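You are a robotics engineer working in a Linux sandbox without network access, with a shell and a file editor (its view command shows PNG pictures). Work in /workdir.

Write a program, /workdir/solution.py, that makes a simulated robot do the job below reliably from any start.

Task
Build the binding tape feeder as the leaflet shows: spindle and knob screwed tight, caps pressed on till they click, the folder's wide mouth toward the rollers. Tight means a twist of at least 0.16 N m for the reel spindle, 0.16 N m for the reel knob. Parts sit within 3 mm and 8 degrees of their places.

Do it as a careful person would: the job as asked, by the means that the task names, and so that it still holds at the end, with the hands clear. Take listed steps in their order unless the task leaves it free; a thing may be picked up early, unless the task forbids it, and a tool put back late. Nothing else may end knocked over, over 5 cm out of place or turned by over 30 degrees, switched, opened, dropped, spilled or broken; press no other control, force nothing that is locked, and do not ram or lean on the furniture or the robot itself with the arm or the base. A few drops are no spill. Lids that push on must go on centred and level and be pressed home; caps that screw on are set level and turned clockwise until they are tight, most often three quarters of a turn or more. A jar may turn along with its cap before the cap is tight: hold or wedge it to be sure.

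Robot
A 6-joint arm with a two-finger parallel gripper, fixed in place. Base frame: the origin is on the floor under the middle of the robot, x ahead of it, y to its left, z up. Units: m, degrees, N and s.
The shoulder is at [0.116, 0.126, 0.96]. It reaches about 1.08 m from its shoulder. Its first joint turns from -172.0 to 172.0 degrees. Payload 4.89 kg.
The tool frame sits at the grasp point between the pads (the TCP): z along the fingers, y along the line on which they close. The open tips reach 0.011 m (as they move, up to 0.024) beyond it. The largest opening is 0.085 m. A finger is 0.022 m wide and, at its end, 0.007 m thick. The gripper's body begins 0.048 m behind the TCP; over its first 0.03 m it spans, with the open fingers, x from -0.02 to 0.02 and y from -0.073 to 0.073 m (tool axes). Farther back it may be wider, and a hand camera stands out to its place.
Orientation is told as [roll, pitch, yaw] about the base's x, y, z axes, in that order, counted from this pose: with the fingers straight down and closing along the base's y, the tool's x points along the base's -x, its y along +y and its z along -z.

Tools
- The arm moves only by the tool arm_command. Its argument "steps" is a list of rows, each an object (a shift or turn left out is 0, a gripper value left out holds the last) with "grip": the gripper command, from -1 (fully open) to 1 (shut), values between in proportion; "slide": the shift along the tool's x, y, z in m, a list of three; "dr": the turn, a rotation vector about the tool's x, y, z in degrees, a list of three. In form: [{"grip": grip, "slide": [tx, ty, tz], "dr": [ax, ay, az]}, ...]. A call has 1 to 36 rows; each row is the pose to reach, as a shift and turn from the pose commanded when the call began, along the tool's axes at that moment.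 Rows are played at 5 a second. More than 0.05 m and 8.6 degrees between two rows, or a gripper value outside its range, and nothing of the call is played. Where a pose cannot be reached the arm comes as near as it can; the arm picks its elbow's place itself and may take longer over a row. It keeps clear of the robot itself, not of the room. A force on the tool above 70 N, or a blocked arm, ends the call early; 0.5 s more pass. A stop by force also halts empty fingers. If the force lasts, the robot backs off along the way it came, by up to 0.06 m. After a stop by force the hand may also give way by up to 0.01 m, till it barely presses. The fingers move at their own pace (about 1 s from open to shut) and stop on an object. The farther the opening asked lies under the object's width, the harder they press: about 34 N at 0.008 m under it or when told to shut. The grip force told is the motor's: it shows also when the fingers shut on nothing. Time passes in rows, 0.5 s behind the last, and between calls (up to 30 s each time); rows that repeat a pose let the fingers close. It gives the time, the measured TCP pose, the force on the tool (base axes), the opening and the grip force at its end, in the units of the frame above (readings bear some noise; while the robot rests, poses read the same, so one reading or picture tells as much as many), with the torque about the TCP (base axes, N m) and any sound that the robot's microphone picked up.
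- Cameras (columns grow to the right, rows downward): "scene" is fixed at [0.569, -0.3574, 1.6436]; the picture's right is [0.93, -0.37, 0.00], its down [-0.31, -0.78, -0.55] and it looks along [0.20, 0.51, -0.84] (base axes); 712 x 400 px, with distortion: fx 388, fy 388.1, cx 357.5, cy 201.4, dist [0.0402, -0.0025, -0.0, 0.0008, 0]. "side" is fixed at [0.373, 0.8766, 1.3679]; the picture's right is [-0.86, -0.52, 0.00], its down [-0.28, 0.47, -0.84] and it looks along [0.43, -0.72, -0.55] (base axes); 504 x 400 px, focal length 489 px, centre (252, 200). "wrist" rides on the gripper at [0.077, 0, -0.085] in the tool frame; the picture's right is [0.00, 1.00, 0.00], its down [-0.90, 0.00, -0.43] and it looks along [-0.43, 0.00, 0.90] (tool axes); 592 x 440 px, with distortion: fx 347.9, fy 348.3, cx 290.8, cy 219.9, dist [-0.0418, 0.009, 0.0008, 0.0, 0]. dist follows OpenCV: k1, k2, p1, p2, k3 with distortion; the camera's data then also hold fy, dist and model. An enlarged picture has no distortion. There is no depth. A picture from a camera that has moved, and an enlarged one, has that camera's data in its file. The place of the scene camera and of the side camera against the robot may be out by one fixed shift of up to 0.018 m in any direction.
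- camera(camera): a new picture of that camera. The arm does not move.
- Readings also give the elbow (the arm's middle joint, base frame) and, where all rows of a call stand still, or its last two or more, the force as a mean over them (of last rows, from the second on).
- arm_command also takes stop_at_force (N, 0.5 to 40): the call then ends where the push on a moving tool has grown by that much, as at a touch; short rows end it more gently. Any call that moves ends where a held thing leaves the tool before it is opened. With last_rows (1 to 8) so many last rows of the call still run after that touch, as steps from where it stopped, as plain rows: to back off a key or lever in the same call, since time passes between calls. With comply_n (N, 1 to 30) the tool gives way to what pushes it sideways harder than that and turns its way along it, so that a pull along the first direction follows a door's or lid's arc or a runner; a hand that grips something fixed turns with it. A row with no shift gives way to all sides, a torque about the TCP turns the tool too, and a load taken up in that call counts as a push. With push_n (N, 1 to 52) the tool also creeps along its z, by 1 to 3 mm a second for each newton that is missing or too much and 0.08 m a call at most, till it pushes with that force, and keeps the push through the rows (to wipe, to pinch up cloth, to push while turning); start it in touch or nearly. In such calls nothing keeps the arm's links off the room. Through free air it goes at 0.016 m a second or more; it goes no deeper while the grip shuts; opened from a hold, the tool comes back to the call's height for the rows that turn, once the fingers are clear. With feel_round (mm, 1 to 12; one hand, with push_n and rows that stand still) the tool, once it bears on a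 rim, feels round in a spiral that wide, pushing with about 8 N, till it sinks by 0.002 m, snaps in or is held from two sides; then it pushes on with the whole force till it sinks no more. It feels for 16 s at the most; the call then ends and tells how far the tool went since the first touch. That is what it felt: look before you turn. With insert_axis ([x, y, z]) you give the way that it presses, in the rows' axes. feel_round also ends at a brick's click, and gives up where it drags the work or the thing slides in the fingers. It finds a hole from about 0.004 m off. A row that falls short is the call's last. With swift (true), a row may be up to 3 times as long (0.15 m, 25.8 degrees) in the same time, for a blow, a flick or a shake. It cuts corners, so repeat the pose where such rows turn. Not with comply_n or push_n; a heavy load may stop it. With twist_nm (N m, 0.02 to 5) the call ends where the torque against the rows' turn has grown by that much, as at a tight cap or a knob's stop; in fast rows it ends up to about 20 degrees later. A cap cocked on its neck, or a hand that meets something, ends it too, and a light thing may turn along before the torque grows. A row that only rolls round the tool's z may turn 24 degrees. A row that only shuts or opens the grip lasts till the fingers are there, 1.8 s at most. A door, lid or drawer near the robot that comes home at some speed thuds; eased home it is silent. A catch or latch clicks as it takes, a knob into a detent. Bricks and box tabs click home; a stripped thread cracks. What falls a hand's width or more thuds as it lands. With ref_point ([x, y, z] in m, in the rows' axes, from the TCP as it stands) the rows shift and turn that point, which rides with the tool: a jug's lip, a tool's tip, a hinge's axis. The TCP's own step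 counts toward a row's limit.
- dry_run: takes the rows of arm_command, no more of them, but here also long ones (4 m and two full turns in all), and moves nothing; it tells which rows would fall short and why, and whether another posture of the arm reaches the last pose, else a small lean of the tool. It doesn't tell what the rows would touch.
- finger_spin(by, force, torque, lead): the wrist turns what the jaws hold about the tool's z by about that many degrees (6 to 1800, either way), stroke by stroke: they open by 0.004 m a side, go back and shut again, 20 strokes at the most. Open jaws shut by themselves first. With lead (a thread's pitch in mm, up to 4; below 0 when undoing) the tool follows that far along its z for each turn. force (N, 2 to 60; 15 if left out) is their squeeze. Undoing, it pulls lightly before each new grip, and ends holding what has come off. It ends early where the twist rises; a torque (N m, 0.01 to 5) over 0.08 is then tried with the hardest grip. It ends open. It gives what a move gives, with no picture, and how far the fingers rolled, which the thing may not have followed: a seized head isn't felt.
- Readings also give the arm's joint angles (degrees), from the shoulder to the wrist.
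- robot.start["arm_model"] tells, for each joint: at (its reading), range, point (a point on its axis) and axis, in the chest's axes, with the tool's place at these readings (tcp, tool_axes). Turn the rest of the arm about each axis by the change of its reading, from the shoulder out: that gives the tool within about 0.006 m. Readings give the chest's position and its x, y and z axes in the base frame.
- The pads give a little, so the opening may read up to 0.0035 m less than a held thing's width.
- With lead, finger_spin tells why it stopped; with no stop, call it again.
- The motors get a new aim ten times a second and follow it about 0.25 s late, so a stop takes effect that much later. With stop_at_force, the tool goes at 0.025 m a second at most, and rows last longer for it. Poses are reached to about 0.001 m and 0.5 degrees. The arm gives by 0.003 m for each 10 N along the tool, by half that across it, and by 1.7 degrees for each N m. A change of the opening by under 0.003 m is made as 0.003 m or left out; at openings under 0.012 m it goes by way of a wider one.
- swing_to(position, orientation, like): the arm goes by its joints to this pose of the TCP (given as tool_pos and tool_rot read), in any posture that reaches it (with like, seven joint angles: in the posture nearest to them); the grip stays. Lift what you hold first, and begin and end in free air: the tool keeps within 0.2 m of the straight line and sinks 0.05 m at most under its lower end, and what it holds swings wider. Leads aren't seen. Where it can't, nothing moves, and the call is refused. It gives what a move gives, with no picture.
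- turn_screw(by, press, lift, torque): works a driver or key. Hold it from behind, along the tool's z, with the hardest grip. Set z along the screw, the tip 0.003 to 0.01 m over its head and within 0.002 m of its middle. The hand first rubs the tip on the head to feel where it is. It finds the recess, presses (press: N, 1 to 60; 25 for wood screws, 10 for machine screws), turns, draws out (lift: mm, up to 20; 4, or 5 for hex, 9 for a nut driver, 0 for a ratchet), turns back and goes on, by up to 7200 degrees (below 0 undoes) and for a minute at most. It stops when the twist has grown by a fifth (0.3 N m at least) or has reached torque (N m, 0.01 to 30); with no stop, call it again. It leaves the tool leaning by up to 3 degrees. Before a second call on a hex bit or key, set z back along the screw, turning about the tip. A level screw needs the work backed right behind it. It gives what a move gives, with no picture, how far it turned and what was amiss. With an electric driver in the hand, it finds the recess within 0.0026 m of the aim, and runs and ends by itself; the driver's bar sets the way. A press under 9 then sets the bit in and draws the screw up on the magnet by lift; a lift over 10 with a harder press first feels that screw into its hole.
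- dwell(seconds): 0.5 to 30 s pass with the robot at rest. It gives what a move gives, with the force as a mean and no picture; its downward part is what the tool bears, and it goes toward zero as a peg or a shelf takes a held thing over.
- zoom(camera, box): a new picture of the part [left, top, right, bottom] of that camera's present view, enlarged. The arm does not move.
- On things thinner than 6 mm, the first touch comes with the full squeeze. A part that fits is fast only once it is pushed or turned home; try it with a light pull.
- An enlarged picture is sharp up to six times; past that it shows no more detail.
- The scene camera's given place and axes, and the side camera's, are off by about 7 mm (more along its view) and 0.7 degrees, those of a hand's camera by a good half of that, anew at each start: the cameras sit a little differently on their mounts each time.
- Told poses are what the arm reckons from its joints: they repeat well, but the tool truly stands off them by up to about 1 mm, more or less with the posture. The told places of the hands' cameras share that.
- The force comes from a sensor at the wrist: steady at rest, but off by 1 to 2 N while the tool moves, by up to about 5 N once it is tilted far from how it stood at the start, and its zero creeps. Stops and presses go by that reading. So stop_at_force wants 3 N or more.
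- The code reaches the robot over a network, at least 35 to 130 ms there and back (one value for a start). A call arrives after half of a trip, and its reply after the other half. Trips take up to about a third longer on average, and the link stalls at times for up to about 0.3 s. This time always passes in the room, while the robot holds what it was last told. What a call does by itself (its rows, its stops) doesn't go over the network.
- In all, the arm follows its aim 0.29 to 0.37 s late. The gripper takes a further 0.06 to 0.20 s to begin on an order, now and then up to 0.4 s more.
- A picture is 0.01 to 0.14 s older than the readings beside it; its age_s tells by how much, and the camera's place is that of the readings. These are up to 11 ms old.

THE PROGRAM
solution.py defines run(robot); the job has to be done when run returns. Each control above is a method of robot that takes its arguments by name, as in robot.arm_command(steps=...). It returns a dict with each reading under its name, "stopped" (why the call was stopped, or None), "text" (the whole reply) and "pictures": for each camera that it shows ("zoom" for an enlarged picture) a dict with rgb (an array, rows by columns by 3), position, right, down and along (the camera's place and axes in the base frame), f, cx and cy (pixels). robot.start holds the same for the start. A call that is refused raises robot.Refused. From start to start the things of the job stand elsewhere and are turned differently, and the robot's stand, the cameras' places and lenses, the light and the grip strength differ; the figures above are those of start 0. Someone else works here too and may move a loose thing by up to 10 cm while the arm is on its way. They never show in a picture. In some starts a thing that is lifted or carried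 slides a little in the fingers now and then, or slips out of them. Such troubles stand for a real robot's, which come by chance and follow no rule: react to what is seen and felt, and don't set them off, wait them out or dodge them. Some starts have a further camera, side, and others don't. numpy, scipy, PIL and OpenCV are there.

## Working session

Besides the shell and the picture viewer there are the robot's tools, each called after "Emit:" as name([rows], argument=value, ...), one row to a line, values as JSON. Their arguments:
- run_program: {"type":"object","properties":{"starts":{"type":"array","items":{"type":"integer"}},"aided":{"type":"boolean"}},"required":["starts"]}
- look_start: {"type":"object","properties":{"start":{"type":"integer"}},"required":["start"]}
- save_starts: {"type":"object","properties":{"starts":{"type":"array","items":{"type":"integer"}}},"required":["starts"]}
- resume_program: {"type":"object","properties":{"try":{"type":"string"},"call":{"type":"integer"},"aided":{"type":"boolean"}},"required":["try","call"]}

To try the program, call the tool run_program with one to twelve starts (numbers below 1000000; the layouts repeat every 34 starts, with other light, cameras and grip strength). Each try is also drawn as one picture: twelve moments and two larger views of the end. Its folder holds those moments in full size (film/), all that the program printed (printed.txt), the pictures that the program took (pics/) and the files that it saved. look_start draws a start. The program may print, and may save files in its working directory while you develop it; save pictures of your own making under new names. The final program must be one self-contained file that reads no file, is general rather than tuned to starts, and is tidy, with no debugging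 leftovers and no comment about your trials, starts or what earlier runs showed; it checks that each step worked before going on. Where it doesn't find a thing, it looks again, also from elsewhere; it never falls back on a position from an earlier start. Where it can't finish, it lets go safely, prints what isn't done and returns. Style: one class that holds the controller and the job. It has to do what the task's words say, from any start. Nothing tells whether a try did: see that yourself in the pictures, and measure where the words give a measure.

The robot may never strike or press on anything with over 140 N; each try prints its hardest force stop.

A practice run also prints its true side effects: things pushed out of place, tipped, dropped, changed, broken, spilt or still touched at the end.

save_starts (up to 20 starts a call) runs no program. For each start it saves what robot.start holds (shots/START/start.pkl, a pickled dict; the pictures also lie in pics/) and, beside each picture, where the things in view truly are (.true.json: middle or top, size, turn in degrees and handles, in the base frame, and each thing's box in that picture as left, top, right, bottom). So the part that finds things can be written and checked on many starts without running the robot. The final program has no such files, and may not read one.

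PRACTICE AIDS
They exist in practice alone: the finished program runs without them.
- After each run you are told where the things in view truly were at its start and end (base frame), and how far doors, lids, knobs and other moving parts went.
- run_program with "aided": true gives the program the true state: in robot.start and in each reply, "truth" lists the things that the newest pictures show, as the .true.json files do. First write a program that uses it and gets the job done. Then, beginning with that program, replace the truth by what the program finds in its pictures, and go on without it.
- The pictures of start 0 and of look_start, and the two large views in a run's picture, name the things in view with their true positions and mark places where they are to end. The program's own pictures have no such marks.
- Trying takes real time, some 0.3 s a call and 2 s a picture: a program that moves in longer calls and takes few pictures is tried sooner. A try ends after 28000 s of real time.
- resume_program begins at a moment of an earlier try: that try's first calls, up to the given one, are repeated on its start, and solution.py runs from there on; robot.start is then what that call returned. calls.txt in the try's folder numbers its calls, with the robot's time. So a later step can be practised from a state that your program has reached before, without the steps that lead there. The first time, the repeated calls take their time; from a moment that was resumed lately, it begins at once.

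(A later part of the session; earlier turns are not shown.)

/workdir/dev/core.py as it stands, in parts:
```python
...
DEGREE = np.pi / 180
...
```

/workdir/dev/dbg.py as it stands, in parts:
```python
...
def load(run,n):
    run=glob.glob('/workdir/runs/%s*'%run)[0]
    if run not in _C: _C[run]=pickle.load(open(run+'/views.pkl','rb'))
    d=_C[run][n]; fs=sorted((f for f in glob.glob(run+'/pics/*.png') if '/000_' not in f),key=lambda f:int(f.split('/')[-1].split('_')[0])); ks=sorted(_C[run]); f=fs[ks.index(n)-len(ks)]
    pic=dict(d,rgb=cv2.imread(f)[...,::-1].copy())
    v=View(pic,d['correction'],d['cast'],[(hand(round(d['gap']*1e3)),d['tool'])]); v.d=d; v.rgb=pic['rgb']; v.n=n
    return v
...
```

```bash
cd /workdir; awk '/NOTE hold/{f=1} f{print; n++} n>24{exit}' runs/013_start0/log.txt | sed 's/stopped in row/row/; s/: the push.*//' | cut -c1-170; grep -h 'NOTE stroke' runs/013_start0/log.txt | cut -c1-120; awk '/NOTE stroke 9/{f=1} f{print; n++} n>5{exit}' runs/013_start0/log.txt | cut -c1-260; grep -h '^measure' runs/013_start0/log.txt | head -3|cut -c1-200; python3 - <<'E'
import sys; sys.path.insert(0,'dev')
from dbg import *
for r,n in (('013_start0',38),('013_start3',60),('013_start16',37),('013_start5',53)):
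    v=load(r,n); print(r,v.d['in_hand'][:3,3]*1e3,v.d['in_hand'][:3,2]/DEGREE)
E
```

```text
NOTE hold 0.924 [-0.76 -0.02  0.95] [-0.01 -0.3 ]
plan_mount(spindle(-52, 0)) -> <[883.5 222.2 794.5] yaw-60.9 up[ 0. -0. -1.]>  [0.0s]
   #40 t72 arm_c n6  pos[0.8835, 0.2225, 0.81] rot[-0.2, 0.3, 118.8] F[-0.2, 0.1, -0.9] T[-0.01, -0.03, 0.01] gap25.6/33  
   #41 t74 arm_c n13 {'stop_at_force': 5} pos[0.8833, 0.2221, 0.8059] rot[-0.1, 0.3, 118.8] F[-1.0, 0.1, -0.1] T[-0.07, -0.02, 0.01] gap25.6/34  row 7: the force on the t
NOTE lower 11.4 [-0.17 -0.22] (-1,0.1,-0.1) None
   #42 t75 arm_c n10 {'stop_at_force': 7} pos[0.8825, 0.2217, 0.8049] rot[-0.1, 0.3, 118.8] F[-1.3, 0.1, 0.0] T[-0.07, -0.04, 0.01] gap25.6/34  row 5: the force on the to
NOTE lower 10.4 [-0.97 -0.62] (-1.3,0.1,0) None
   #43 t77 arm_c n9 {'stop_at_force': 10} pos[0.8826, 0.2216, 0.804] rot[0.2, 0.2, 118.8] F[-1.1, 0.3, -0.9] T[-0.08, -0.07, 0.0] gap25.6/33  row 5: the force on the tool
NOTE lower 9.51 [-1.03 -0.75] (-1.1,0.3,-0.9) None
   #44 t79 arm_c n9 {'stop_at_force': 12} pos[0.8822, 0.2217, 0.8013] rot[0.2, 0.3, 119.2] F[-5.2, -1.2, 0.6] T[-0.14, 0.08, -0.02] gap25.6/34  row 8: the force on the to
NOTE lower 6.81 [-1.4 -0.7] (-5.2,-1.2,0.6) None
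   #45 t81 arm_c n2  pos[0.8822, 0.2217, 0.8013] rot[0.2, 0.3, 119.2] F[-0.4, 0.3, 0.3] T[-0.04, -0.02, 0.02] gap25.6/21  
   #46 t82 arm_c n1  pos[0.8823, 0.2217, 0.8013] rot[0.3, 0.2, 119.2] F[-4.8, -1.1, 2.9] T[-0.07, 0.04, 0.0] gap25.6/21  
   #47 t86 arm_c n12 {'twist_nm': 0.1} pos[0.8826, 0.22, 0.8005] rot[0.0, -0.3, -104.0] F[-4.7, -6.2, 1.2] T[-0.22, 0.07, 0.05] gap25.6/21  
NOTE stroke 0 False -110.0 [ 0.4 -1.7 -0.8] (-4.7,-6.2,1.2) (-0.22,0.07,0.05) 0.0256 20.6 None
   #48 t88 arm_c n2  pos[0.8826, 0.22, 0.8005] rot[0.0, -0.3, -104.1] F[0.1, 0.5, 0.2] T[-0.07, 0.02, 0.01] gap34.0/0  
   #49 t91 arm_c n12  pos[0.8836, 0.2221, 0.8006] rot[-0.2, 0.3, 115.9] F[-0.2, 0.5, -0.4] T[-0.08, -0.03, 0.01] gap34.0/0  
   #50 t92 arm_c n2  pos[0.8822, 0.2215, 0.8007] rot[0.1, 0.2, 115.8] F[-4.4, -1.2, 0.7] T[-0.07, 0.06, -0.01] gap25.6/19  
   #51 t93 arm_c n1  pos[0.8822, 0.2215, 0.8007] rot[0.1, 0.2, 115.9] F[-5.1, -1.2, 2.5] T[-0.1, 0.07, -0.02] gap25.6/19  
   #52 t97 arm_c n12 {'twist_nm': 0.1} pos[0.8824, 0.2201, 0.7998] rot[0.1, -0.4, -103.7] F[-3.6, -4.2, 0.6] T[-0.09, 0.02, 0.03] gap26.0/19  
NOTE stroke 1 False -109.7 [ 0.2 -1.6 -1.5] (-3.6,-4.2,0.6) (-0.09,0.02,0.03) 0.026 19.2 None
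   #53 t99 arm_c n2  pos[0.8824, 0.2201, 0.7998] rot[0.1, -0.4, -103.8] F[-0.2, 0.2, 0.2] T[-0.03, -0.04, 0.01] gap34.0/0  
   #54 t102 arm_c n12  pos[0.8833, 0.222, 0.7998] rot[-0.2, 0.2, 115.9] F[-0.2, 0.2, 0.2] T[-0.04, -0.03, 0.02] gap34.0/0  
   #55 t104 arm_c n2  pos[0.8822, 0.2217, 0.7999] rot[0.0, 0.2, 115.8] F[-5.0, -1.1, 1.0] T[-0.09, -0.01, 0.0] gap26.0/19  
   #56 t104 arm_c n1  pos[0.8822, 0.2217, 0.7999] rot[0.1, 0.2, 115.8] F[-5.3, -1.3, 2.9] T[-0.07, 0.04, 0.0] gap26.0/19  
NOTE stroke 0 False -110.0 [ 0.4 -1.7 -0.8] (-4.7,-6.2,1.2) (-0.22,0.07,0.05) 0.0256 20.6 None
NOTE stroke 1 False -109.7 [ 0.2 -1.6 -1.5] (-3.6,-4.2,0.6) (-0.09,0.02,0.03) 0.026 19.2 None
NOTE stroke 2 False -110.0 [ 0.5 -0.4 -2.3] (-1.3,-2,0.6) (-0.1,-0.02,0.04) 0.0256 17.7 None
NOTE stroke 3 False -109.9 [ 0.1 -1.6 -3. ] (-3.2,-4.4,0.8) (-0.19,0.01,0.05) 0.0256 19.4 None
NOTE stroke 4 False -109.8 [ 0.5 -1.3 -3.5] (-2.9,-3.3,1.2) (-0.12,0.04,0.03) 0.026 18.7 None
NOTE stroke 5 False -110.1 [ 0.3 -1.7 -4.5] (-3.6,-4.3,1.4) (-0.19,0.09,0.03) 0.0256 19.1 None
NOTE stroke 6 False -110.1 [ 0.3 -1.5 -5. ] (-3.6,-3.7,0.4) (-0.15,0.05,0.04) 0.026 19.1 None
NOTE stroke 7 False -110.2 [ 0.6 -0.3 -6.1] (-2.8,-3.7,1) (-0.11,0.02,0.03) 0.0252 18 None
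NOTE stroke 8 False -110.0 [ 0.3 -1.6 -6.7] (-3.6,-3.7,0.5) (-0.16,0.13,0.04) 0.0256 19.3 None
NOTE stroke 9 True -92.8 [ 0.5  0.2 -7.5] (-1.2,-0.7,-0.1) (0.05,-0.09,-0.11) 0.0256 17.5 None
NOTE stroke 9 True -92.8 [ 0.5  0.2 -7.5] (-1.2,-0.7,-0.1) (0.05,-0.09,-0.11) 0.0256 17.5 None
   #93 t183 arm_c n2  pos[0.8827, 0.2219, 0.7937] rot[-0.1, -0.1, -85.7] F[0.0, 0.1, -0.2] T[-0.02, -0.01, 0.01] gap33.6/0  
   #94 t185 arm_c n7  pos[0.8827, 0.2219, 0.7938] rot[0.0, 0.1, 37.2] F[-0.2, 0.1, -0.1] T[-0.02, -0.04, 0.01] gap33.6/0  
   #95 t187 arm_c n2  pos[0.8831, 0.2211, 0.7936] rot[-0.1, 0.1, 37.2] F[1.4, -1.5, -0.2] T[-0.08, -0.08, 0.0] gap26.0/34  
   #96 t192 arm_c n30 {'twist_nm': 0.24} pos[0.8829, 0.2209, 0.7937] rot[-0.2, 0.0, 14.0] F[0.1, 0.2, -0.1] T[-0.02, 0.01, -0.17] gap25.6/34  stopped in row 12: the torque grew by the amount asked; the commanded pose is now the measured one
NOTE tight True 7.97 (-0.02,0.01,-0.17) None stopped in row 12: the torque grew by the amount asked; the commanded pose is now the measured one
measure(spindle,<[867.1 -41.3 756.5] yaw0.0 up[0. 0. 1.]>) -> (0.906,<[867.4 -41.3 756.5] yaw0.0 up[0. 0. 1.]>)  [0.0s]
measure(spindle,<[867.4 -41.3 756.5] yaw0.0 up[0. 0. 1.]>) -> (0.972,<[867.8 -40.  756.5] yaw0.0 up[0. 0. 1.]>)  [0.1s]
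measure(spindle,<[884.5 222.1 860.2] yaw128.9 up[-0. -0.  1.]>) -> (0.924,<[884.2 222.7 859.3] yaw128.9 up[-0.   -0.01  1.  ]>)  [0.1s]
013_start0 [-0.08  1.12 29.73] [  0.16  -0.12 -57.3 ]
013_start3 [-0.68  1.29 30.1 ] [  0.09  -0.25 -57.3 ]
013_start16 [-0.13  0.85 29.66] [  0.06  -0.06 -57.3 ]
013_start5 [-0.05  0.56 30.4 ] [  0.05  -0.09 -57.3 ]
```

```bash
cd /workdir && ls && ls dev runs && cat solution.py dev/wrap.py dev/lg.sh
```

```text
dev
pics
runs
shots
solution.py
start0
dev:
__pycache__
ba.py
core.py
dbg.py
geo.py
geo2.py
lg.sh
m.png
m2.png
m3.png
mont.py
rb.py
reach.py
sheet.py
sheet0.png
sheet12.png
sheet18.png
sheet6.png
t.py
t2.py
vision_old.py
wrap.py

runs:
002_start0
004_start0
005_start0
006_start15
007_start15
008_start15
009_start15
010_start15
011_start0
011_start11
011_start13
011_start16
011_start3
011_start4
011_start5
011_start9
012_start15
013_start0
013_start16
013_start3
013_start5
import sys; sys.path.insert(0,'/workdir/dev')
from wrap import run
"""Logging wrapper for development."""
import sys, time, pickle, traceback, functools
import numpy as np, cv2
import core
np.set_printoptions(precision=2,suppress=True,linewidth=200)
def fmt(x):
    if isinstance(x,(float,np.floating)): return '%.3g'%x if abs(x)<100 else '%.1f'%x
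    if isinstance(x,np.ndarray) and x.shape==(4,4): return '<%s yaw%.1f up%s>'%((x[:3,3]*1e3).round(1),core.yaw_of(x),x[:3,2].round(2))
    if isinstance(x,core.Part): return x.name
    if isinstance(x,core.Step): return x.part.name+str(x.site)
    if isinstance(x,(tuple,list)): return '('+','.join(fmt(y) for y in x)+')'
    if isinstance(x,core.View): return 'V%d'%x.n
    if isinstance(x,core.Shape): return 'shape'
    return str(x)
class Proxy:
    def __init__(s,r,log): s.r=r; s.log=log; s.n=0; s.start=r.start; s.Refused=r.Refused; s.t=0; s.pic=None; s.pics={}
    def __getattr__(s,k):
        f=getattr(s.r,k)
        def g(**kw):
            s.n+=1
            try: r=f(**kw)
            except s.Refused as e:
                s.log('   #%d %s REFUSED %s'%(s.n,k,e)); raise
            s.t=r.get('time_s',s.t)
            if 'tool_pos' in r:
                o={a:b for a,b in kw.items() if a not in('steps','position','orientation','like')}
                s.log('   #%d t%.0f %s n%d %s pos%s rot%s F%s T%s gap%.1f/%.0f %s %s'%(s.n,s.t,k[:5],len(kw.get('steps',())),o or '',r['tool_pos'],r['tool_rot'],r['wrist_force'],r['wrist_torque'],r['finger_gap']*1e3,r['grip_force'],r.get('heard') or '',(r.get('stopped') or '')[:160]))
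            else:
                s.pic=list(r['pictures'].values())[0]; s.truth=r.get('truth')
            return r
        return g
def run(robot,hook=None):
    F=open('log.txt','w')
    def log(x): F.write(x+'\n'); F.flush()
    P=Proxy(robot,log); B=core.FeederBuilder; views={}
    def trace(name):
        f=getattr(B,name)
        @functools.wraps(f)
        def g(self,*a,**k):
            t=time.process_time()
            try: r=f(self,*a,**k)
            except core.Setback as e: log('%s%s !! %s'%(name,fmt(a),e)); raise
            log('%s%s -> %s  [%.1fs]'%(name,fmt(a[:2]),fmt(r),time.process_time()-t)); return r
        setattr(B,name,g)
    for n in 'fit_base spot_base calibrate sightings confirm find plan_grasp measure pick plan_mount assemble put_back is_seated on_post set_upright'.split():
        if hasattr(B,n): trace(n)
    v0=B.view
    def view(self,*a,**k):
        v=v0(self,*a,**k); v.n=P.n
        views[P.n]=dict({k:x for k,x in P.pic.items() if k!='rgb'},tool=self.tool,gap=self.gap,correction=self.correction,cast=self.cast.copy(),base=self.base,held=self.held and self.held.name,in_hand=self.in_hand,done=len(self.done),truth=P.truth,fits=[])
        log('   #%d view f%.0f'%(P.n,P.pic['f'])); return v
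    B.view=view
    f0=core.fit
    def fit(vs,shape,pose,*a,**k):
        r=f0(vs,shape,pose,*a,**k)
        name=([p.name for p in core.PARTS if p.shape is shape]+['base'])[0]
        for v in vs: views[v.n]['fits'].append((name,pose,r,v.eye))
        return r
    core.fit=fit
    B.note=lambda self,*a: log('NOTE '+' '.join(fmt(x) for x in a))
    core.print=lambda *a: (log('PRINT '+' '.join(map(str,a))),print(*a))
    t=time.time()
    try:
        b=B(P)
        (hook or B.build)(b)
    except Exception:
        log(traceback.format_exc()); print(traceback.format_exc()[-150:])
    finally:
        pickle.dump(views,open('views.pkl','wb'))
        print('sim %.0fs real %.0fs calls %d'%(P.t,time.time()-t,P.n))
#!/bin/bash
# compact log of a run
grep -v '^   #' /workdir/runs/$1*/log.txt | grep -v '^sightings\|^plan_mount\|^confirm\|^measure\|^is_seated\|^pick.*None\|NOTE stroke.*False\|^put_back\|^assemble.*None' | sed 's/ up\[[^]]*\]//g; s/  \[[0-9.]*s\]//; s/^fit_base(\(V[0-9]*\),<[^>]*>)/fb \1/; s/^plan_grasp([^>]*>)/grasp/; s/^NOTE //' | cut -c1-190
```

```bash
cd /workdir && wc -l dev/core.py && sed -n 1,470p dev/core.py
```

```text
1049 dev/core.py
"""Builds the binding tape feeder, guided by the wrist camera and the wrist's force sensor.

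Poses are 4 x 4 matrices in the robot's base frame, in metres. The tables of shapes are in mm.
"""

from collections import namedtuple
from copy import copy
from functools import lru_cache
from operator import itemgetter

import cv2
import numpy as np
from scipy.spatial import ConvexHull
from scipy.spatial.transform import Rotation

MM = 0.001
DEGREE = np.pi / 180
UP = np.array([0.0, 0.0, 1.0])
score = itemgetter(0)


# ---------------------------------------------------------------------------------- geometry

def pose_at(position=(0, 0, 0), roll=0.0, pitch=0.0, yaw=0.0):
    pose = np.eye(4)
    pose[:3, :3] = Rotation.from_euler("xyz", [roll, pitch, yaw], degrees=True).as_matrix()
    pose[:3, 3] = position
    return pose


def shifted(pose, shift, turn=(0, 0, 0)):
    """The pose shifted, and turned about its own origin by a rotation vector (outer axes)."""
    result = pose.copy()
    result[:3, :3] = Rotation.from_rotvec(turn).as_matrix() @ pose[:3, :3]
    result[:3, 3] += shift
    return result


def place(pose, points):
    return np.asarray(points) @ pose[:3, :3].T + pose[:3, 3]


def inverse(pose):
    return np.linalg.inv(pose)


def apart(first, second):
    """The level distance between two poses."""
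    return np.linalg.norm(first[:2, 3] - second[:2, 3])


def yaw_of(pose):
    return np.degrees(np.arctan2(pose[1, 0], pose[0, 0]))


def ring(radius, z, at=(0, 0), sides=32, phase=0.0):
    angles = (np.arange(sides) + phase) * 2 * np.pi / sides
    return np.c_[at[0] + radius * np.cos(angles), at[1] + radius * np.sin(angles), [z] * sides]


def turned(*profile, at=(0, 0)):
    """The corners of a round convex solid, from the (radius, height) pairs of its profile."""
    sides = 64 if profile[0][0] > 20 else 32
    return np.vstack([ring(radius, z, at, sides) for radius, z in profile])


def rim(xs, ys, z, rounding):
    """A level rectangle with rounded corners, as a closed line."""
    arcs = np.split(ring(rounding, z, sides=36, phase=0.5), 4)
    centres = [(xs[1], ys[1]), (xs[0], ys[1]), (xs[0], ys[0]), (xs[1], ys[0])]
    return np.vstack([arc + (x - rounding * np.sign(arc[:, 0].mean()),
                             y - rounding * np.sign(arc[:, 1].mean()), 0)
                      for arc, (x, y) in zip(arcs, centres)])


def block(xs, ys, zs, rounding=0.0):
    """The corners of a box, its upright edges rounded if asked."""
    return np.vstack([rim(xs, ys, z, rounding) for z in zs])


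def slab_rim(inset, z):
    return rim((inset - 110, 110 - inset), (inset - 57.5, 57.5 - inset), z, 20 - inset)


def slot(x, radius, top):
    """A cross-section of the folder's funnel: upright, with round ends, standing on its plate."""
    across, up, _ = ring(radius, 0, sides=16).T
    return np.vstack([np.c_[[x] * 16, across, up + z] for z in (24 + radius, top - radius)])


class Shape:
    """A thing as convex solids, with points along the edges that a camera can see on it.

    Marks are closed level lines on upward faces, such as the rim of a hole.
    """

    def __init__(self, solids, marks=(), spacing=2.0):
        self.solids, edges = [], []
        for corners in solids:
            hull = ConvexHull(np.unique(np.round(corners, 6), axis=0) * MM)
            middle = hull.points.mean(0)
            self.solids.append((np.unique(hull.equations.round(7), axis=0), middle,
                                np.linalg.norm(hull.points - middle, axis=1).max()))
            for face, neighbours in enumerate(hull.neighbors):
                for corner, other in enumerate(neighbours):
                    planes = hull.equations[[face, other]]
                    bend = planes[0, :3] @ planes[1, :3]
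                    if face < other and bend < 0.9999:
                        ends = hull.points[np.delete(hull.simplices[face], corner)]
                        edges.append((*ends, planes, bend < 0.5))
        for line in marks:
            planes = np.array([[0, 0, 1, -line[0, 2] * MM]] * 2)
            edges += [(a * MM, b * MM, planes, True) for a, b in zip(line, np.roll(line, 1, 0))]
        samples = []
        for start, end, planes, sharp in edges:
            length = np.linalg.norm(end - start)
            count = int(np.ceil(length / (spacing * MM)))
            samples += [(start + (end - start) * (k + 0.5) / count, (end - start) / length,
                         planes, sharp, length / count) for k in range(count)]
        self.points, self.tangents, self.planes, self.sharp, self.lengths = map(
            np.array, zip(*samples))
        self.radius = np.hypot(*self.points[:, :2].T).max()
        self.height = self.points[:, 2].max()

    def joined(self, other, offset):
        """This shape with another one added at an offset."""
        def moved(planes):
            return planes - (planes[..., :3] @ offset)[..., None] * [0, 0, 0, 1]

        both = copy(self)
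        both.solids = self.solids + [(moved(planes), middle + offset, size)
                                     for planes, middle, size in other.solids]
        both.points = np.vstack([self.points, other.points + offset])
        both.planes = np.vstack([self.planes, moved(other.planes)])
        for name in ("tangents", "sharp", "lengths"):
            setattr(both, name, np.concatenate([getattr(self, name), getattr(other, name)]))
        return both

    def hides(self, points, eye, margin):
        """Which points (own frame) lie behind the solids, grown by the margin, for this eye."""
        hidden = np.zeros(len(points), bool)
        rays = (eye - points) / np.linalg.norm(eye - points, axis=1)[:, None]
        for planes, middle, size in self.solids:
            miss = np.linalg.norm(np.cross(rays, middle - eye), axis=1)
            near = ~hidden & (miss < size + 2 * abs(margin))
            rate = (eye - points[near]) @ planes[:, :3].T + 1e-12
            crossing = (margin - points[near] @ planes[:, :3].T - planes[:, 3]) / rate
            enter = np.where(rate < 0, crossing, 0).max(1, initial=0)
            hidden[near] = enter < np.where(rate > 0, crossing, 1).min(1, initial=1)
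        return hidden

    def distance(self, points):
        """About how far the nearest of the points (own frame) is from the solids."""
        return min((points @ planes[:, :3].T + planes[:, 3]).max(1).min(initial=1.0)
                   for planes, _, _ in self.solids)

    def edges_seen(self, eye):
        """The indices of the edge points that show from this eye (own frame)."""
        facing = self.planes[:, :, :3] @ eye + self.planes[:, :, 3] > 0
        index = np.flatnonzero((facing[:, 0] != facing[:, 1]) | (self.sharp & facing.any(1)))
        return index[~self.hides(self.points[index], eye, -0.1 * MM)]


# ------------------------------------------------------------------------------------ things

# Colours as log(red / green), log(blue / green), log(brightness), each with its spread.
PURPLE = (0.24, 0.29, 5.1), (0.11, 0.11, 0.8)
GREEN = (-0.17, -0.14, 4.6), (0.08, 0.08, 0.8)
STEEL = (0.02, -0.04, 4.9), (0.07, 0.08, 0.7)
BLACK = (0.01, -0.02, 3.7), (0.10, 0.10, 0.5)
WHITE = (0.01, -0.01, 5.4), (0.06, 0.07, 0.5)
BLUE = (-0.31, 0.15, 5.0), (0.12, 0.10, 0.7)
NAVY = (0.0, 0.17, 3.9), (0.10, 0.11, 0.6)
RED = (1.0, -0.07, 4.4), (0.30, 0.15, 0.8)
YELLOW = (0.19, -1.15, 4.6), (0.12, 0.35, 0.8)

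STUD, PIN_A, PIN_B, PEG = (-52, 0), (40, -24), (28, 26), (85, 8)
BASE_SIZE = np.array([220, 115]) * MM
BASE_TOP = 14 * MM
MAT, TRAY_RIM = 5 * MM, 8 * MM     # a tray's mat over the table, its rim over the mat
BASE = Shape(
    [np.vstack([slab_rim(inset, z) for inset, z in
                ((1.5, 2), (0.4, 2.5), (0, 3.5), (0, 12.5), (0.4, 13.55), (1.5, 14))]),
     block((81.2, 88.8), (4.2, 11.8), (14, 33.9)), turned((3, 14), (3, 24.6), (2, 25.6), at=STUD)]
    + [turned((6, 14), (6, 38), at=pin) for pin in (PIN_A, PIN_B)]
    + [turned((3, 38), (3, 69.5), (1.9, 71.5), at=pin) for pin in (PIN_A, PIN_B)],
    marks=[slab_rim(0.4, 13.55), ring(2, 25.6, STUD), ring(1.9, 71.5, PIN_A), ring(1.9, 71.5, PIN_B)],
    spacing=4)

# A part's width between the jaws, and the heights above its foot between which they may hold it.
Part = namedtuple("Part", "name count colour width low high shape")
SPINDLE = Part("spindle", 1, STEEL, 26, 6, 15, Shape(
    [turned((12.8, 0), (13, 15)), turned((5, 15), (5, 62.7), (4.2, 63.5)),
     turned((3, 63.5), (3, 73), (2, 74))]))
BUSH = Part("bush", 1, RED, 24, 1.5, 8, Shape(
    [turned((12, 0), (12, 7.4), (11.4, 8))], [ring(5.4, 8), ring(12, 7.4)]))
LOWER_DISC = Part("lower disc", 1, WHITE, 24, 5, 20, Shape(
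    [turned((52, 0.3), (52, 2.3)), turned((12, 2.3), (12, 20), (9, 23))], [ring(5.3, 23)]))
ROLL = Part("tape roll", 1, NAVY, 58, 4, 20, Shape(
    [turned((28.9, 0), (28.9, 20))], [ring(12.6, 20), ring(14.2, 20)]))
UPPER_DISC = Part("upper disc", 1, BLUE, 24, 4, 14.5, Shape(
    [turned((52, 0.3), (52, 2.3)), turned((12, 2.3), (12, 14.3), (11.3, 15))],
    [ring(5.3, 15), ring(11.8, 14.5)]))
KNOB = Part("knob", 1, BLACK, 30, 3, 15, Shape(
    [turned((14, 0), (14.9, 1), (14.5, 13.5), (13.3, 16), (9, 17))]))
ROLLER = Part("roller", 2, STEEL, 18, 8, 26, Shape(
    [turned((9.4, 0.2), (9.5, 1.6)), turned((8, 1.6), (8, 24.5)), turned((9.4, 24.5), (9.4, 25.8))],
    [ring(3.3, 26)]))
CAP = Part("cap", 2, YELLOW, 14, 2, 9, Shape(
    [turned((7, 0), (7, 9), (5, 10.1), (2, 10.9))], [ring(7, 9)]))
FOLDER = Part("folder", 1, STEEL, 16.8, 5, 22, Shape(
    [block((-8.4, 8.4), (-8.4, 8.4), (0, 22), 2), block((-19.9, 23.9), (-8.3, 8.3), (22.1, 23.9)),
     np.vstack([slot(-22, 5.2, 49), slot(-7, 5, 43), slot(16, 2.2, 33.5)]),
     np.vstack([slot(4, 3.1, 36.3), slot(26, 2.2, 34)])]))
PARTS = SPINDLE, BUSH, LOWER_DISC, ROLL, UPPER_DISC, KNOB, ROLLER, CAP, FOLDER
POST = Part("post", 0, STEEL, 12, 19, 38, None)

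# The leaflet's steps: where on the base, the heights of that post's top and of the part's seat.
Step = namedtuple("Step", "part site top seat fixing")
STEPS = [
    Step(SPINDLE, STUD, 25.6, 14, "screw"),
    Step(BUSH, STUD, 88, 29, None),
    Step(LOWER_DISC, STUD, 88, 37, None),
    Step(ROLL, STUD, 88, 39.4, None),
    Step(UPPER_DISC, STUD, 88, 60, None),
    Step(KNOB, STUD, 88, 77.5, "screw"),
    Step(ROLLER, PIN_A, 71.5, 38, None),
    Step(ROLLER, PIN_B, 71.5, 38, None),
    Step(CAP, PIN_A, 71.5, 65.4, "press"),
    Step(CAP, PIN_B, 71.5, 65.4, "press"),
    Step(FOLDER, PEG, 34, 14, None),
]


# ------------------------------------------------------------------------------------ vision

def camera_pose(picture):
    axes = np.array([picture["right"], picture["down"], picture["along"]], float).T
    pose = pose_at(picture["position"])
    pose[:3, :3] = Rotation.from_matrix(axes).as_matrix()
    return pose


def likeness(tones, colour):
    """For each pixel's tone, from 0 to 1, how well it matches the colour."""
    mean, spread = colour
    return np.float32(np.exp(-0.5 * (((tones - mean) / spread) ** 2).sum(-1)))


class View:
    """A picture with the true pose of its camera and the things that may block its sight."""

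    BINS = 12

    def __init__(self, picture, correction, cast, blockers):
        rgb = np.asarray(picture["rgb"], np.float32)
        self.size = np.array(rgb.shape[1::-1])
        self.focal = np.array([picture["f"], picture.get("fy", picture["f"])])
        self.centre = np.array([picture["cx"], picture["cy"]])
        self.distortion = picture.get("dist")
        self.eye = camera_pose(picture) @ correction
        self.blockers = list(blockers)
        red, green, blue = cv2.split(np.log(cv2.GaussianBlur(rgb, (0, 0), 1.0) + 8))
        self.tone = np.dstack([red - green, blue - green, (red + green + blue) / 3]) - cast
        soft = cv2.GaussianBlur(np.sqrt(rgb), (0, 0), 1.0)
        self.slopes = [cv2.Sobel(soft, -1, *order, scale=1 / 8) for order in ((1, 0), (0, 1))]
        self.grain = max(0.03, np.percentile(np.linalg.norm(self.slopes[0], axis=2), 60))
        self.responses = None

    def project(self, points):
        local = (np.asarray(points) - self.eye[:3, 3]) @ self.eye[:3, :3]
        flat = local[..., :2] / np.maximum(local[..., 2:], MM)
        if self.distortion is not None:
            k1, k2, p1, p2, k3 = self.distortion
            square = (flat ** 2).sum(-1, keepdims=True)
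            near = np.minimum(square, 1.5)
            skew = np.array([p2, p1])
            flat = (flat * (1 + near * (k1 + near * (k2 + near * k3)) + 2 * (flat @ skew)[..., None])
                    + near * skew)
        return flat * self.focal + self.centre

    def pixel_size(self, point):
        return (point - self.eye[:3, 3]) @ self.eye[:3, 2] / self.focal[0]

    def frames(self, pixels):
        return ((pixels > 3) & (pixels < self.size - 4)).all(-1)

    def shows(self, points):
        """Which points are in the picture and behind no blocker."""
        shown = self.frames(self.project(points))
        for shape, pose in self.blockers:
            back = inverse(pose)
            shown[shown] = ~shape.hides(place(back, points[shown]), place(back, self.eye[:3, 3]),
                                        0.8 * MM)
        return shown

    def lookup(self, image, pixels, *channel):
        column, row = np.moveaxis(np.clip(pixels + 0.5, 0, self.size - 1).astype(int), -1, 0)
        return image[(row, column, *channel)]

    def outline(self, shape, pose):
        """The shape's visible edge points, their normals in the picture and their weights."""
        index = shape.edges_seen(place(inverse(pose), self.eye[:3, 3]))
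        points = place(pose, shape.points[index])
        along = (self.project(points + 0.1 * MM * shape.tangents[index] @ pose[:3, :3].T)
                 - self.project(points))
        length = np.linalg.norm(along, axis=1) + 1e-9
        return points, along[:, ::-1] * [1, -1] / length[:, None], length * shape.lengths[index]

    def edges_near(self, pixels, normals, span):
        """The offset along each normal to the clearest edge within the span, and its clarity."""
        steps = np.arange(-np.ceil(span) - 0.5, np.ceil(span) + 0.6, 0.5)
        probes = np.float32(pixels[:, None] + steps[:, None] * normals[:, None])
        gx, gy = (cv2.remap(slope, probes, None, cv2.INTER_CUBIC) for slope in self.slopes)
        nx, ny = normals.T[:, :, None, None]
        across = np.linalg.norm(gx * nx + gy * ny, axis=2)
        along = np.linalg.norm(gx * ny - gy * nx, axis=2)
        left, mid, right = across[:, :-2], across[:, 1:-1], across[:, 2:]
        peaks = (mid >= left) & (mid > right) & (mid > 1.5 * along[:, 1:-1])
        best = (peaks * mid * np.exp(-0.5 * (steps[1:-1] / span) ** 2)).argmax(1)
        pick = np.arange(len(best)), best
        bend = np.minimum(left[pick] - 2 * mid[pick] + right[pick], -1e-9)
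        offsets = steps[1:-1][best] + 0.25 * np.clip((left[pick] - right[pick]) / bend, -1, 1)
        return offsets, peaks[pick] * np.clip((mid[pick] / self.grain - 1.5) / 3, 0, 1)

    def edge_maps(self):
        """For each direction, how clear an edge of that direction runs next to each pixel."""
        if self.responses is None:
            gx, gy = self.slopes
            maps = []
            for angle in np.arange(self.BINS) * np.pi / self.BINS:
                nx, ny = np.float32([np.cos(angle), np.sin(angle)])
                across = np.linalg.norm(gx * nx + gy * ny, axis=2)
                along = np.linalg.norm(gx * ny - gy * nx, axis=2)
                clarity = np.maximum(across - 1.5 * along - self.grain, 0)
                maps.append(cv2.dilate(clarity / (clarity + 3 * self.grain), np.ones((3, 3))))
            self.responses = np.dstack(maps)
        return self.responses

    def rate(self, shape, pose, shifts):
        """How well the shape's edges match the picture at each shift of the pose."""
        points, normals, weights = self.outline(shape, pose)
        chosen = np.searchsorted(np.cumsum(weights), np.linspace(0.01, 0.99, 64) * weights.sum())
        bins = np.round(np.arctan2(*normals[chosen].T[::-1]) * self.BINS / np.pi).astype(int)
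        pixels = self.project(points[chosen] + shifts[:, None])
        return (self.lookup(self.edge_maps(), pixels, bins % self.BINS) * self.frames(pixels)).mean(1)

    def support(self, shape, pose):
        """The share of the shape's edges in sight that the picture bears out."""
        points, normals, weights = self.outline(shape, pose)
        shown = self.shows(points)
        if weights[shown].sum() < 0.2 * weights.sum():
            return 0.0
        slack = max(1.0, 0.5 * MM / self.pixel_size(pose[:3, 3]))
        offsets, clarity = self.edges_near(self.project(points[shown]), normals[shown], slack)
        return np.average(clarity * (abs(offsets) <= slack), weights=weights[shown])

    def belief(self, part, pose):
        """From 0 to 1, how well both the edges and the colour speak for the part at this pose."""
        points = self.outline(part.shape, pose)[0]
        points = points[self.shows(points)]
        if len(points) < 8:
            return 0.0
        mask = np.zeros(self.size[::-1], np.uint8)
        cv2.fillConvexPoly(mask, cv2.convexHull(np.int32(self.project(points))), 1)
        share = likeness(self.tone[mask > 0], part.colour).mean()
        return self.support(part.shape, pose) * min(1, share / (0.1 if part.colour is STEEL else 0.25))

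    def patches(self, colour, z, least_area, bridge=0.01):
        """Level rectangles (pose, sides) round the patches of a colour, the largest first."""
        cell = 2.5 * MM
        xs, ys = (np.arange(-0.6, 0.6, cell) + middle for middle in self.eye[:2, 3])
        pixels = self.project(np.dstack([*np.meshgrid(xs, ys), np.full((len(ys), len(xs)), z)]))
        mask = np.uint8(self.lookup(likeness(self.tone, colour), pixels) * self.frames(pixels) > 0.2)
        mask = cv2.morphologyEx(mask, cv2.MORPH_OPEN, np.ones((2, 2)))
        _, labels = cv2.connectedComponents(cv2.dilate(mask, np.ones([int(bridge / cell) | 1] * 2)))
        areas = np.bincount(labels[mask > 0], minlength=1) * cell ** 2
        found = []
        for label in np.argsort(-areas)[:np.count_nonzero(areas > least_area)]:
            rows, columns = np.nonzero((labels == label) & (mask > 0))
            (x, y), sides, yaw = cv2.minAreaRect(np.float32(np.c_[xs[columns], ys[rows]]) / MM)
            pose = pose_at((x * MM, y * MM, z), yaw=yaw + 90 * (sides[0] < sides[1]))
            found.append((pose, np.sort(sides)[::-1] * MM))
        return found

    def search(self, shape, colour, rests, around, radius, count):
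        """The likeliest poses of a shape near a point, from the poses in which it may rest."""
        pixel = self.pixel_size(around)
        steps = np.arange(-radius, radius, 2.5 * pixel)
        grid = np.dstack(np.meshgrid(steps, steps, [0.0])).reshape(-1, 3)
        grid = grid[np.linalg.norm(grid, axis=1) < radius] + around
        width = int(1.5 * shape.radius / pixel) | 1
        share = cv2.blur(likeness(self.tone, colour), (width, width))
        candidates = []
        for rest in rests:
            middle = place(rest, [0, 0, shape.height / 2])
            pixels = self.project(grid + middle)
            tint = np.minimum(self.lookup(share, pixels) * self.frames(pixels) / 0.25, 1)
            spots, tint = grid[tint > 0.2], tint[tint > 0.2]
            _, tiles = np.unique(np.floor(spots[:, :2] / 0.1) @ [1, 100], return_inverse=True)
            for tile in np.unique(tiles):
                group = spots[tiles == tile]
                centre = group.mean(0)
                scores = self.rate(shape, shifted(rest, centre), group - centre)
                scores *= 0.5 + 0.5 * tint[tiles == tile]
                candidates += [(scores[k], shifted(rest, group[k]))
                               for k in np.argsort(-scores)[:12]]
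        best = []
        for _, pose in sorted(candidates, key=score, reverse=True):
            if len(best) < count and all(
                    apart(pose, other) > 0.5 * shape.radius
                    or abs(pose[:3, :3] - other[:3, :3]).max() > 0.7 for other in best):
                best.append(pose)
        return best


def fit(views, shape, pose, give, spans, camera_give=None):
    """Moves the pose till the shape's edges lie on those in the pictures.

    give tells how far the pose may be out along and about x, y and z (mm, degrees), spans how
    far to look for edges in each round (mm). With camera_give, the views' common error on the
    camera's mount is fitted as well, and their eyes are corrected.
    """
    units = np.tile([MM] * 3 + [DEGREE] * 3, 2)
    freedom = np.r_[give, np.zeros(6) if camera_give is None else camera_give] * units
    moved = np.zeros(12)
    for span in spans:
        rows, gaps, trust = [np.zeros((0, 12))], [[]], [[]]
        for view in views:
            points, normals, weights = view.outline(shape, pose)
            shown = view.shows(points)
            if shown.sum() < 8:
                continue
            points, normals, weights = points[shown], normals[shown], weights[shown]
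            pixels = view.project(points)
            reach = max(1.5, span * MM / view.pixel_size(pose[:3, 3]))
            offsets, clarity = view.edges_near(pixels, normals, reach)
            slope = np.stack([((view.project(points + step) - pixels) * normals).sum(1)
                              for step in np.eye(3) * 1e-5], 1) / 1e-5
            axes, eye = view.eye[:3, :3], view.eye[:3, 3]
            scatter = 0.3 * reach
            rows.append(np.c_[slope, np.cross(points - pose[:3, 3], slope), -slope @ axes,
                              -np.cross(points - eye, slope) @ axes] * freedom / scatter)
            gaps.append(offsets / scatter)
            trust.append(40 * clarity * weights ** 0.5 / (weights ** 0.5).sum())
        rows, gaps, trust = np.vstack(rows), np.concatenate(gaps), np.concatenate(trust)
        step, weights = np.zeros(12), trust / (1 + gaps ** 2 / 4)
        for _ in range(8):
            step = np.linalg.solve(rows.T * weights @ rows + np.eye(12),
                                   rows.T @ (weights * gaps) - moved)
            weights = trust / (1 + (gaps - rows @ step) ** 2)
        moved += step
        step *= freedom
        pose = shifted(pose, step[:3], step[3:6])
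        for view in views:
            view.eye = view.eye @ shifted(np.eye(4), step[6:9], step[9:])
    return pose


# ------------------------------------------------------------------------------------- robot

FINGERS_DOWN = np.diag([-1.0, 1.0, -1.0, 1.0])
SHOULDER = np.array([0.06, 0.0, 0.96])
MOST_STRETCH = 0.80     # from the shoulder to the wrist; the straight arm has 0.817
MOST_ROLL = 160         # of the last joint, either way
FULL_OPENING = 0.085
FREE_HEIGHT = 0.11      # above the table, where the fingertips clear every part
LEAD = 1 * MM           # of both threads
TWIST = 0.24            # N m, well over the 0.16 that counts as tight
```

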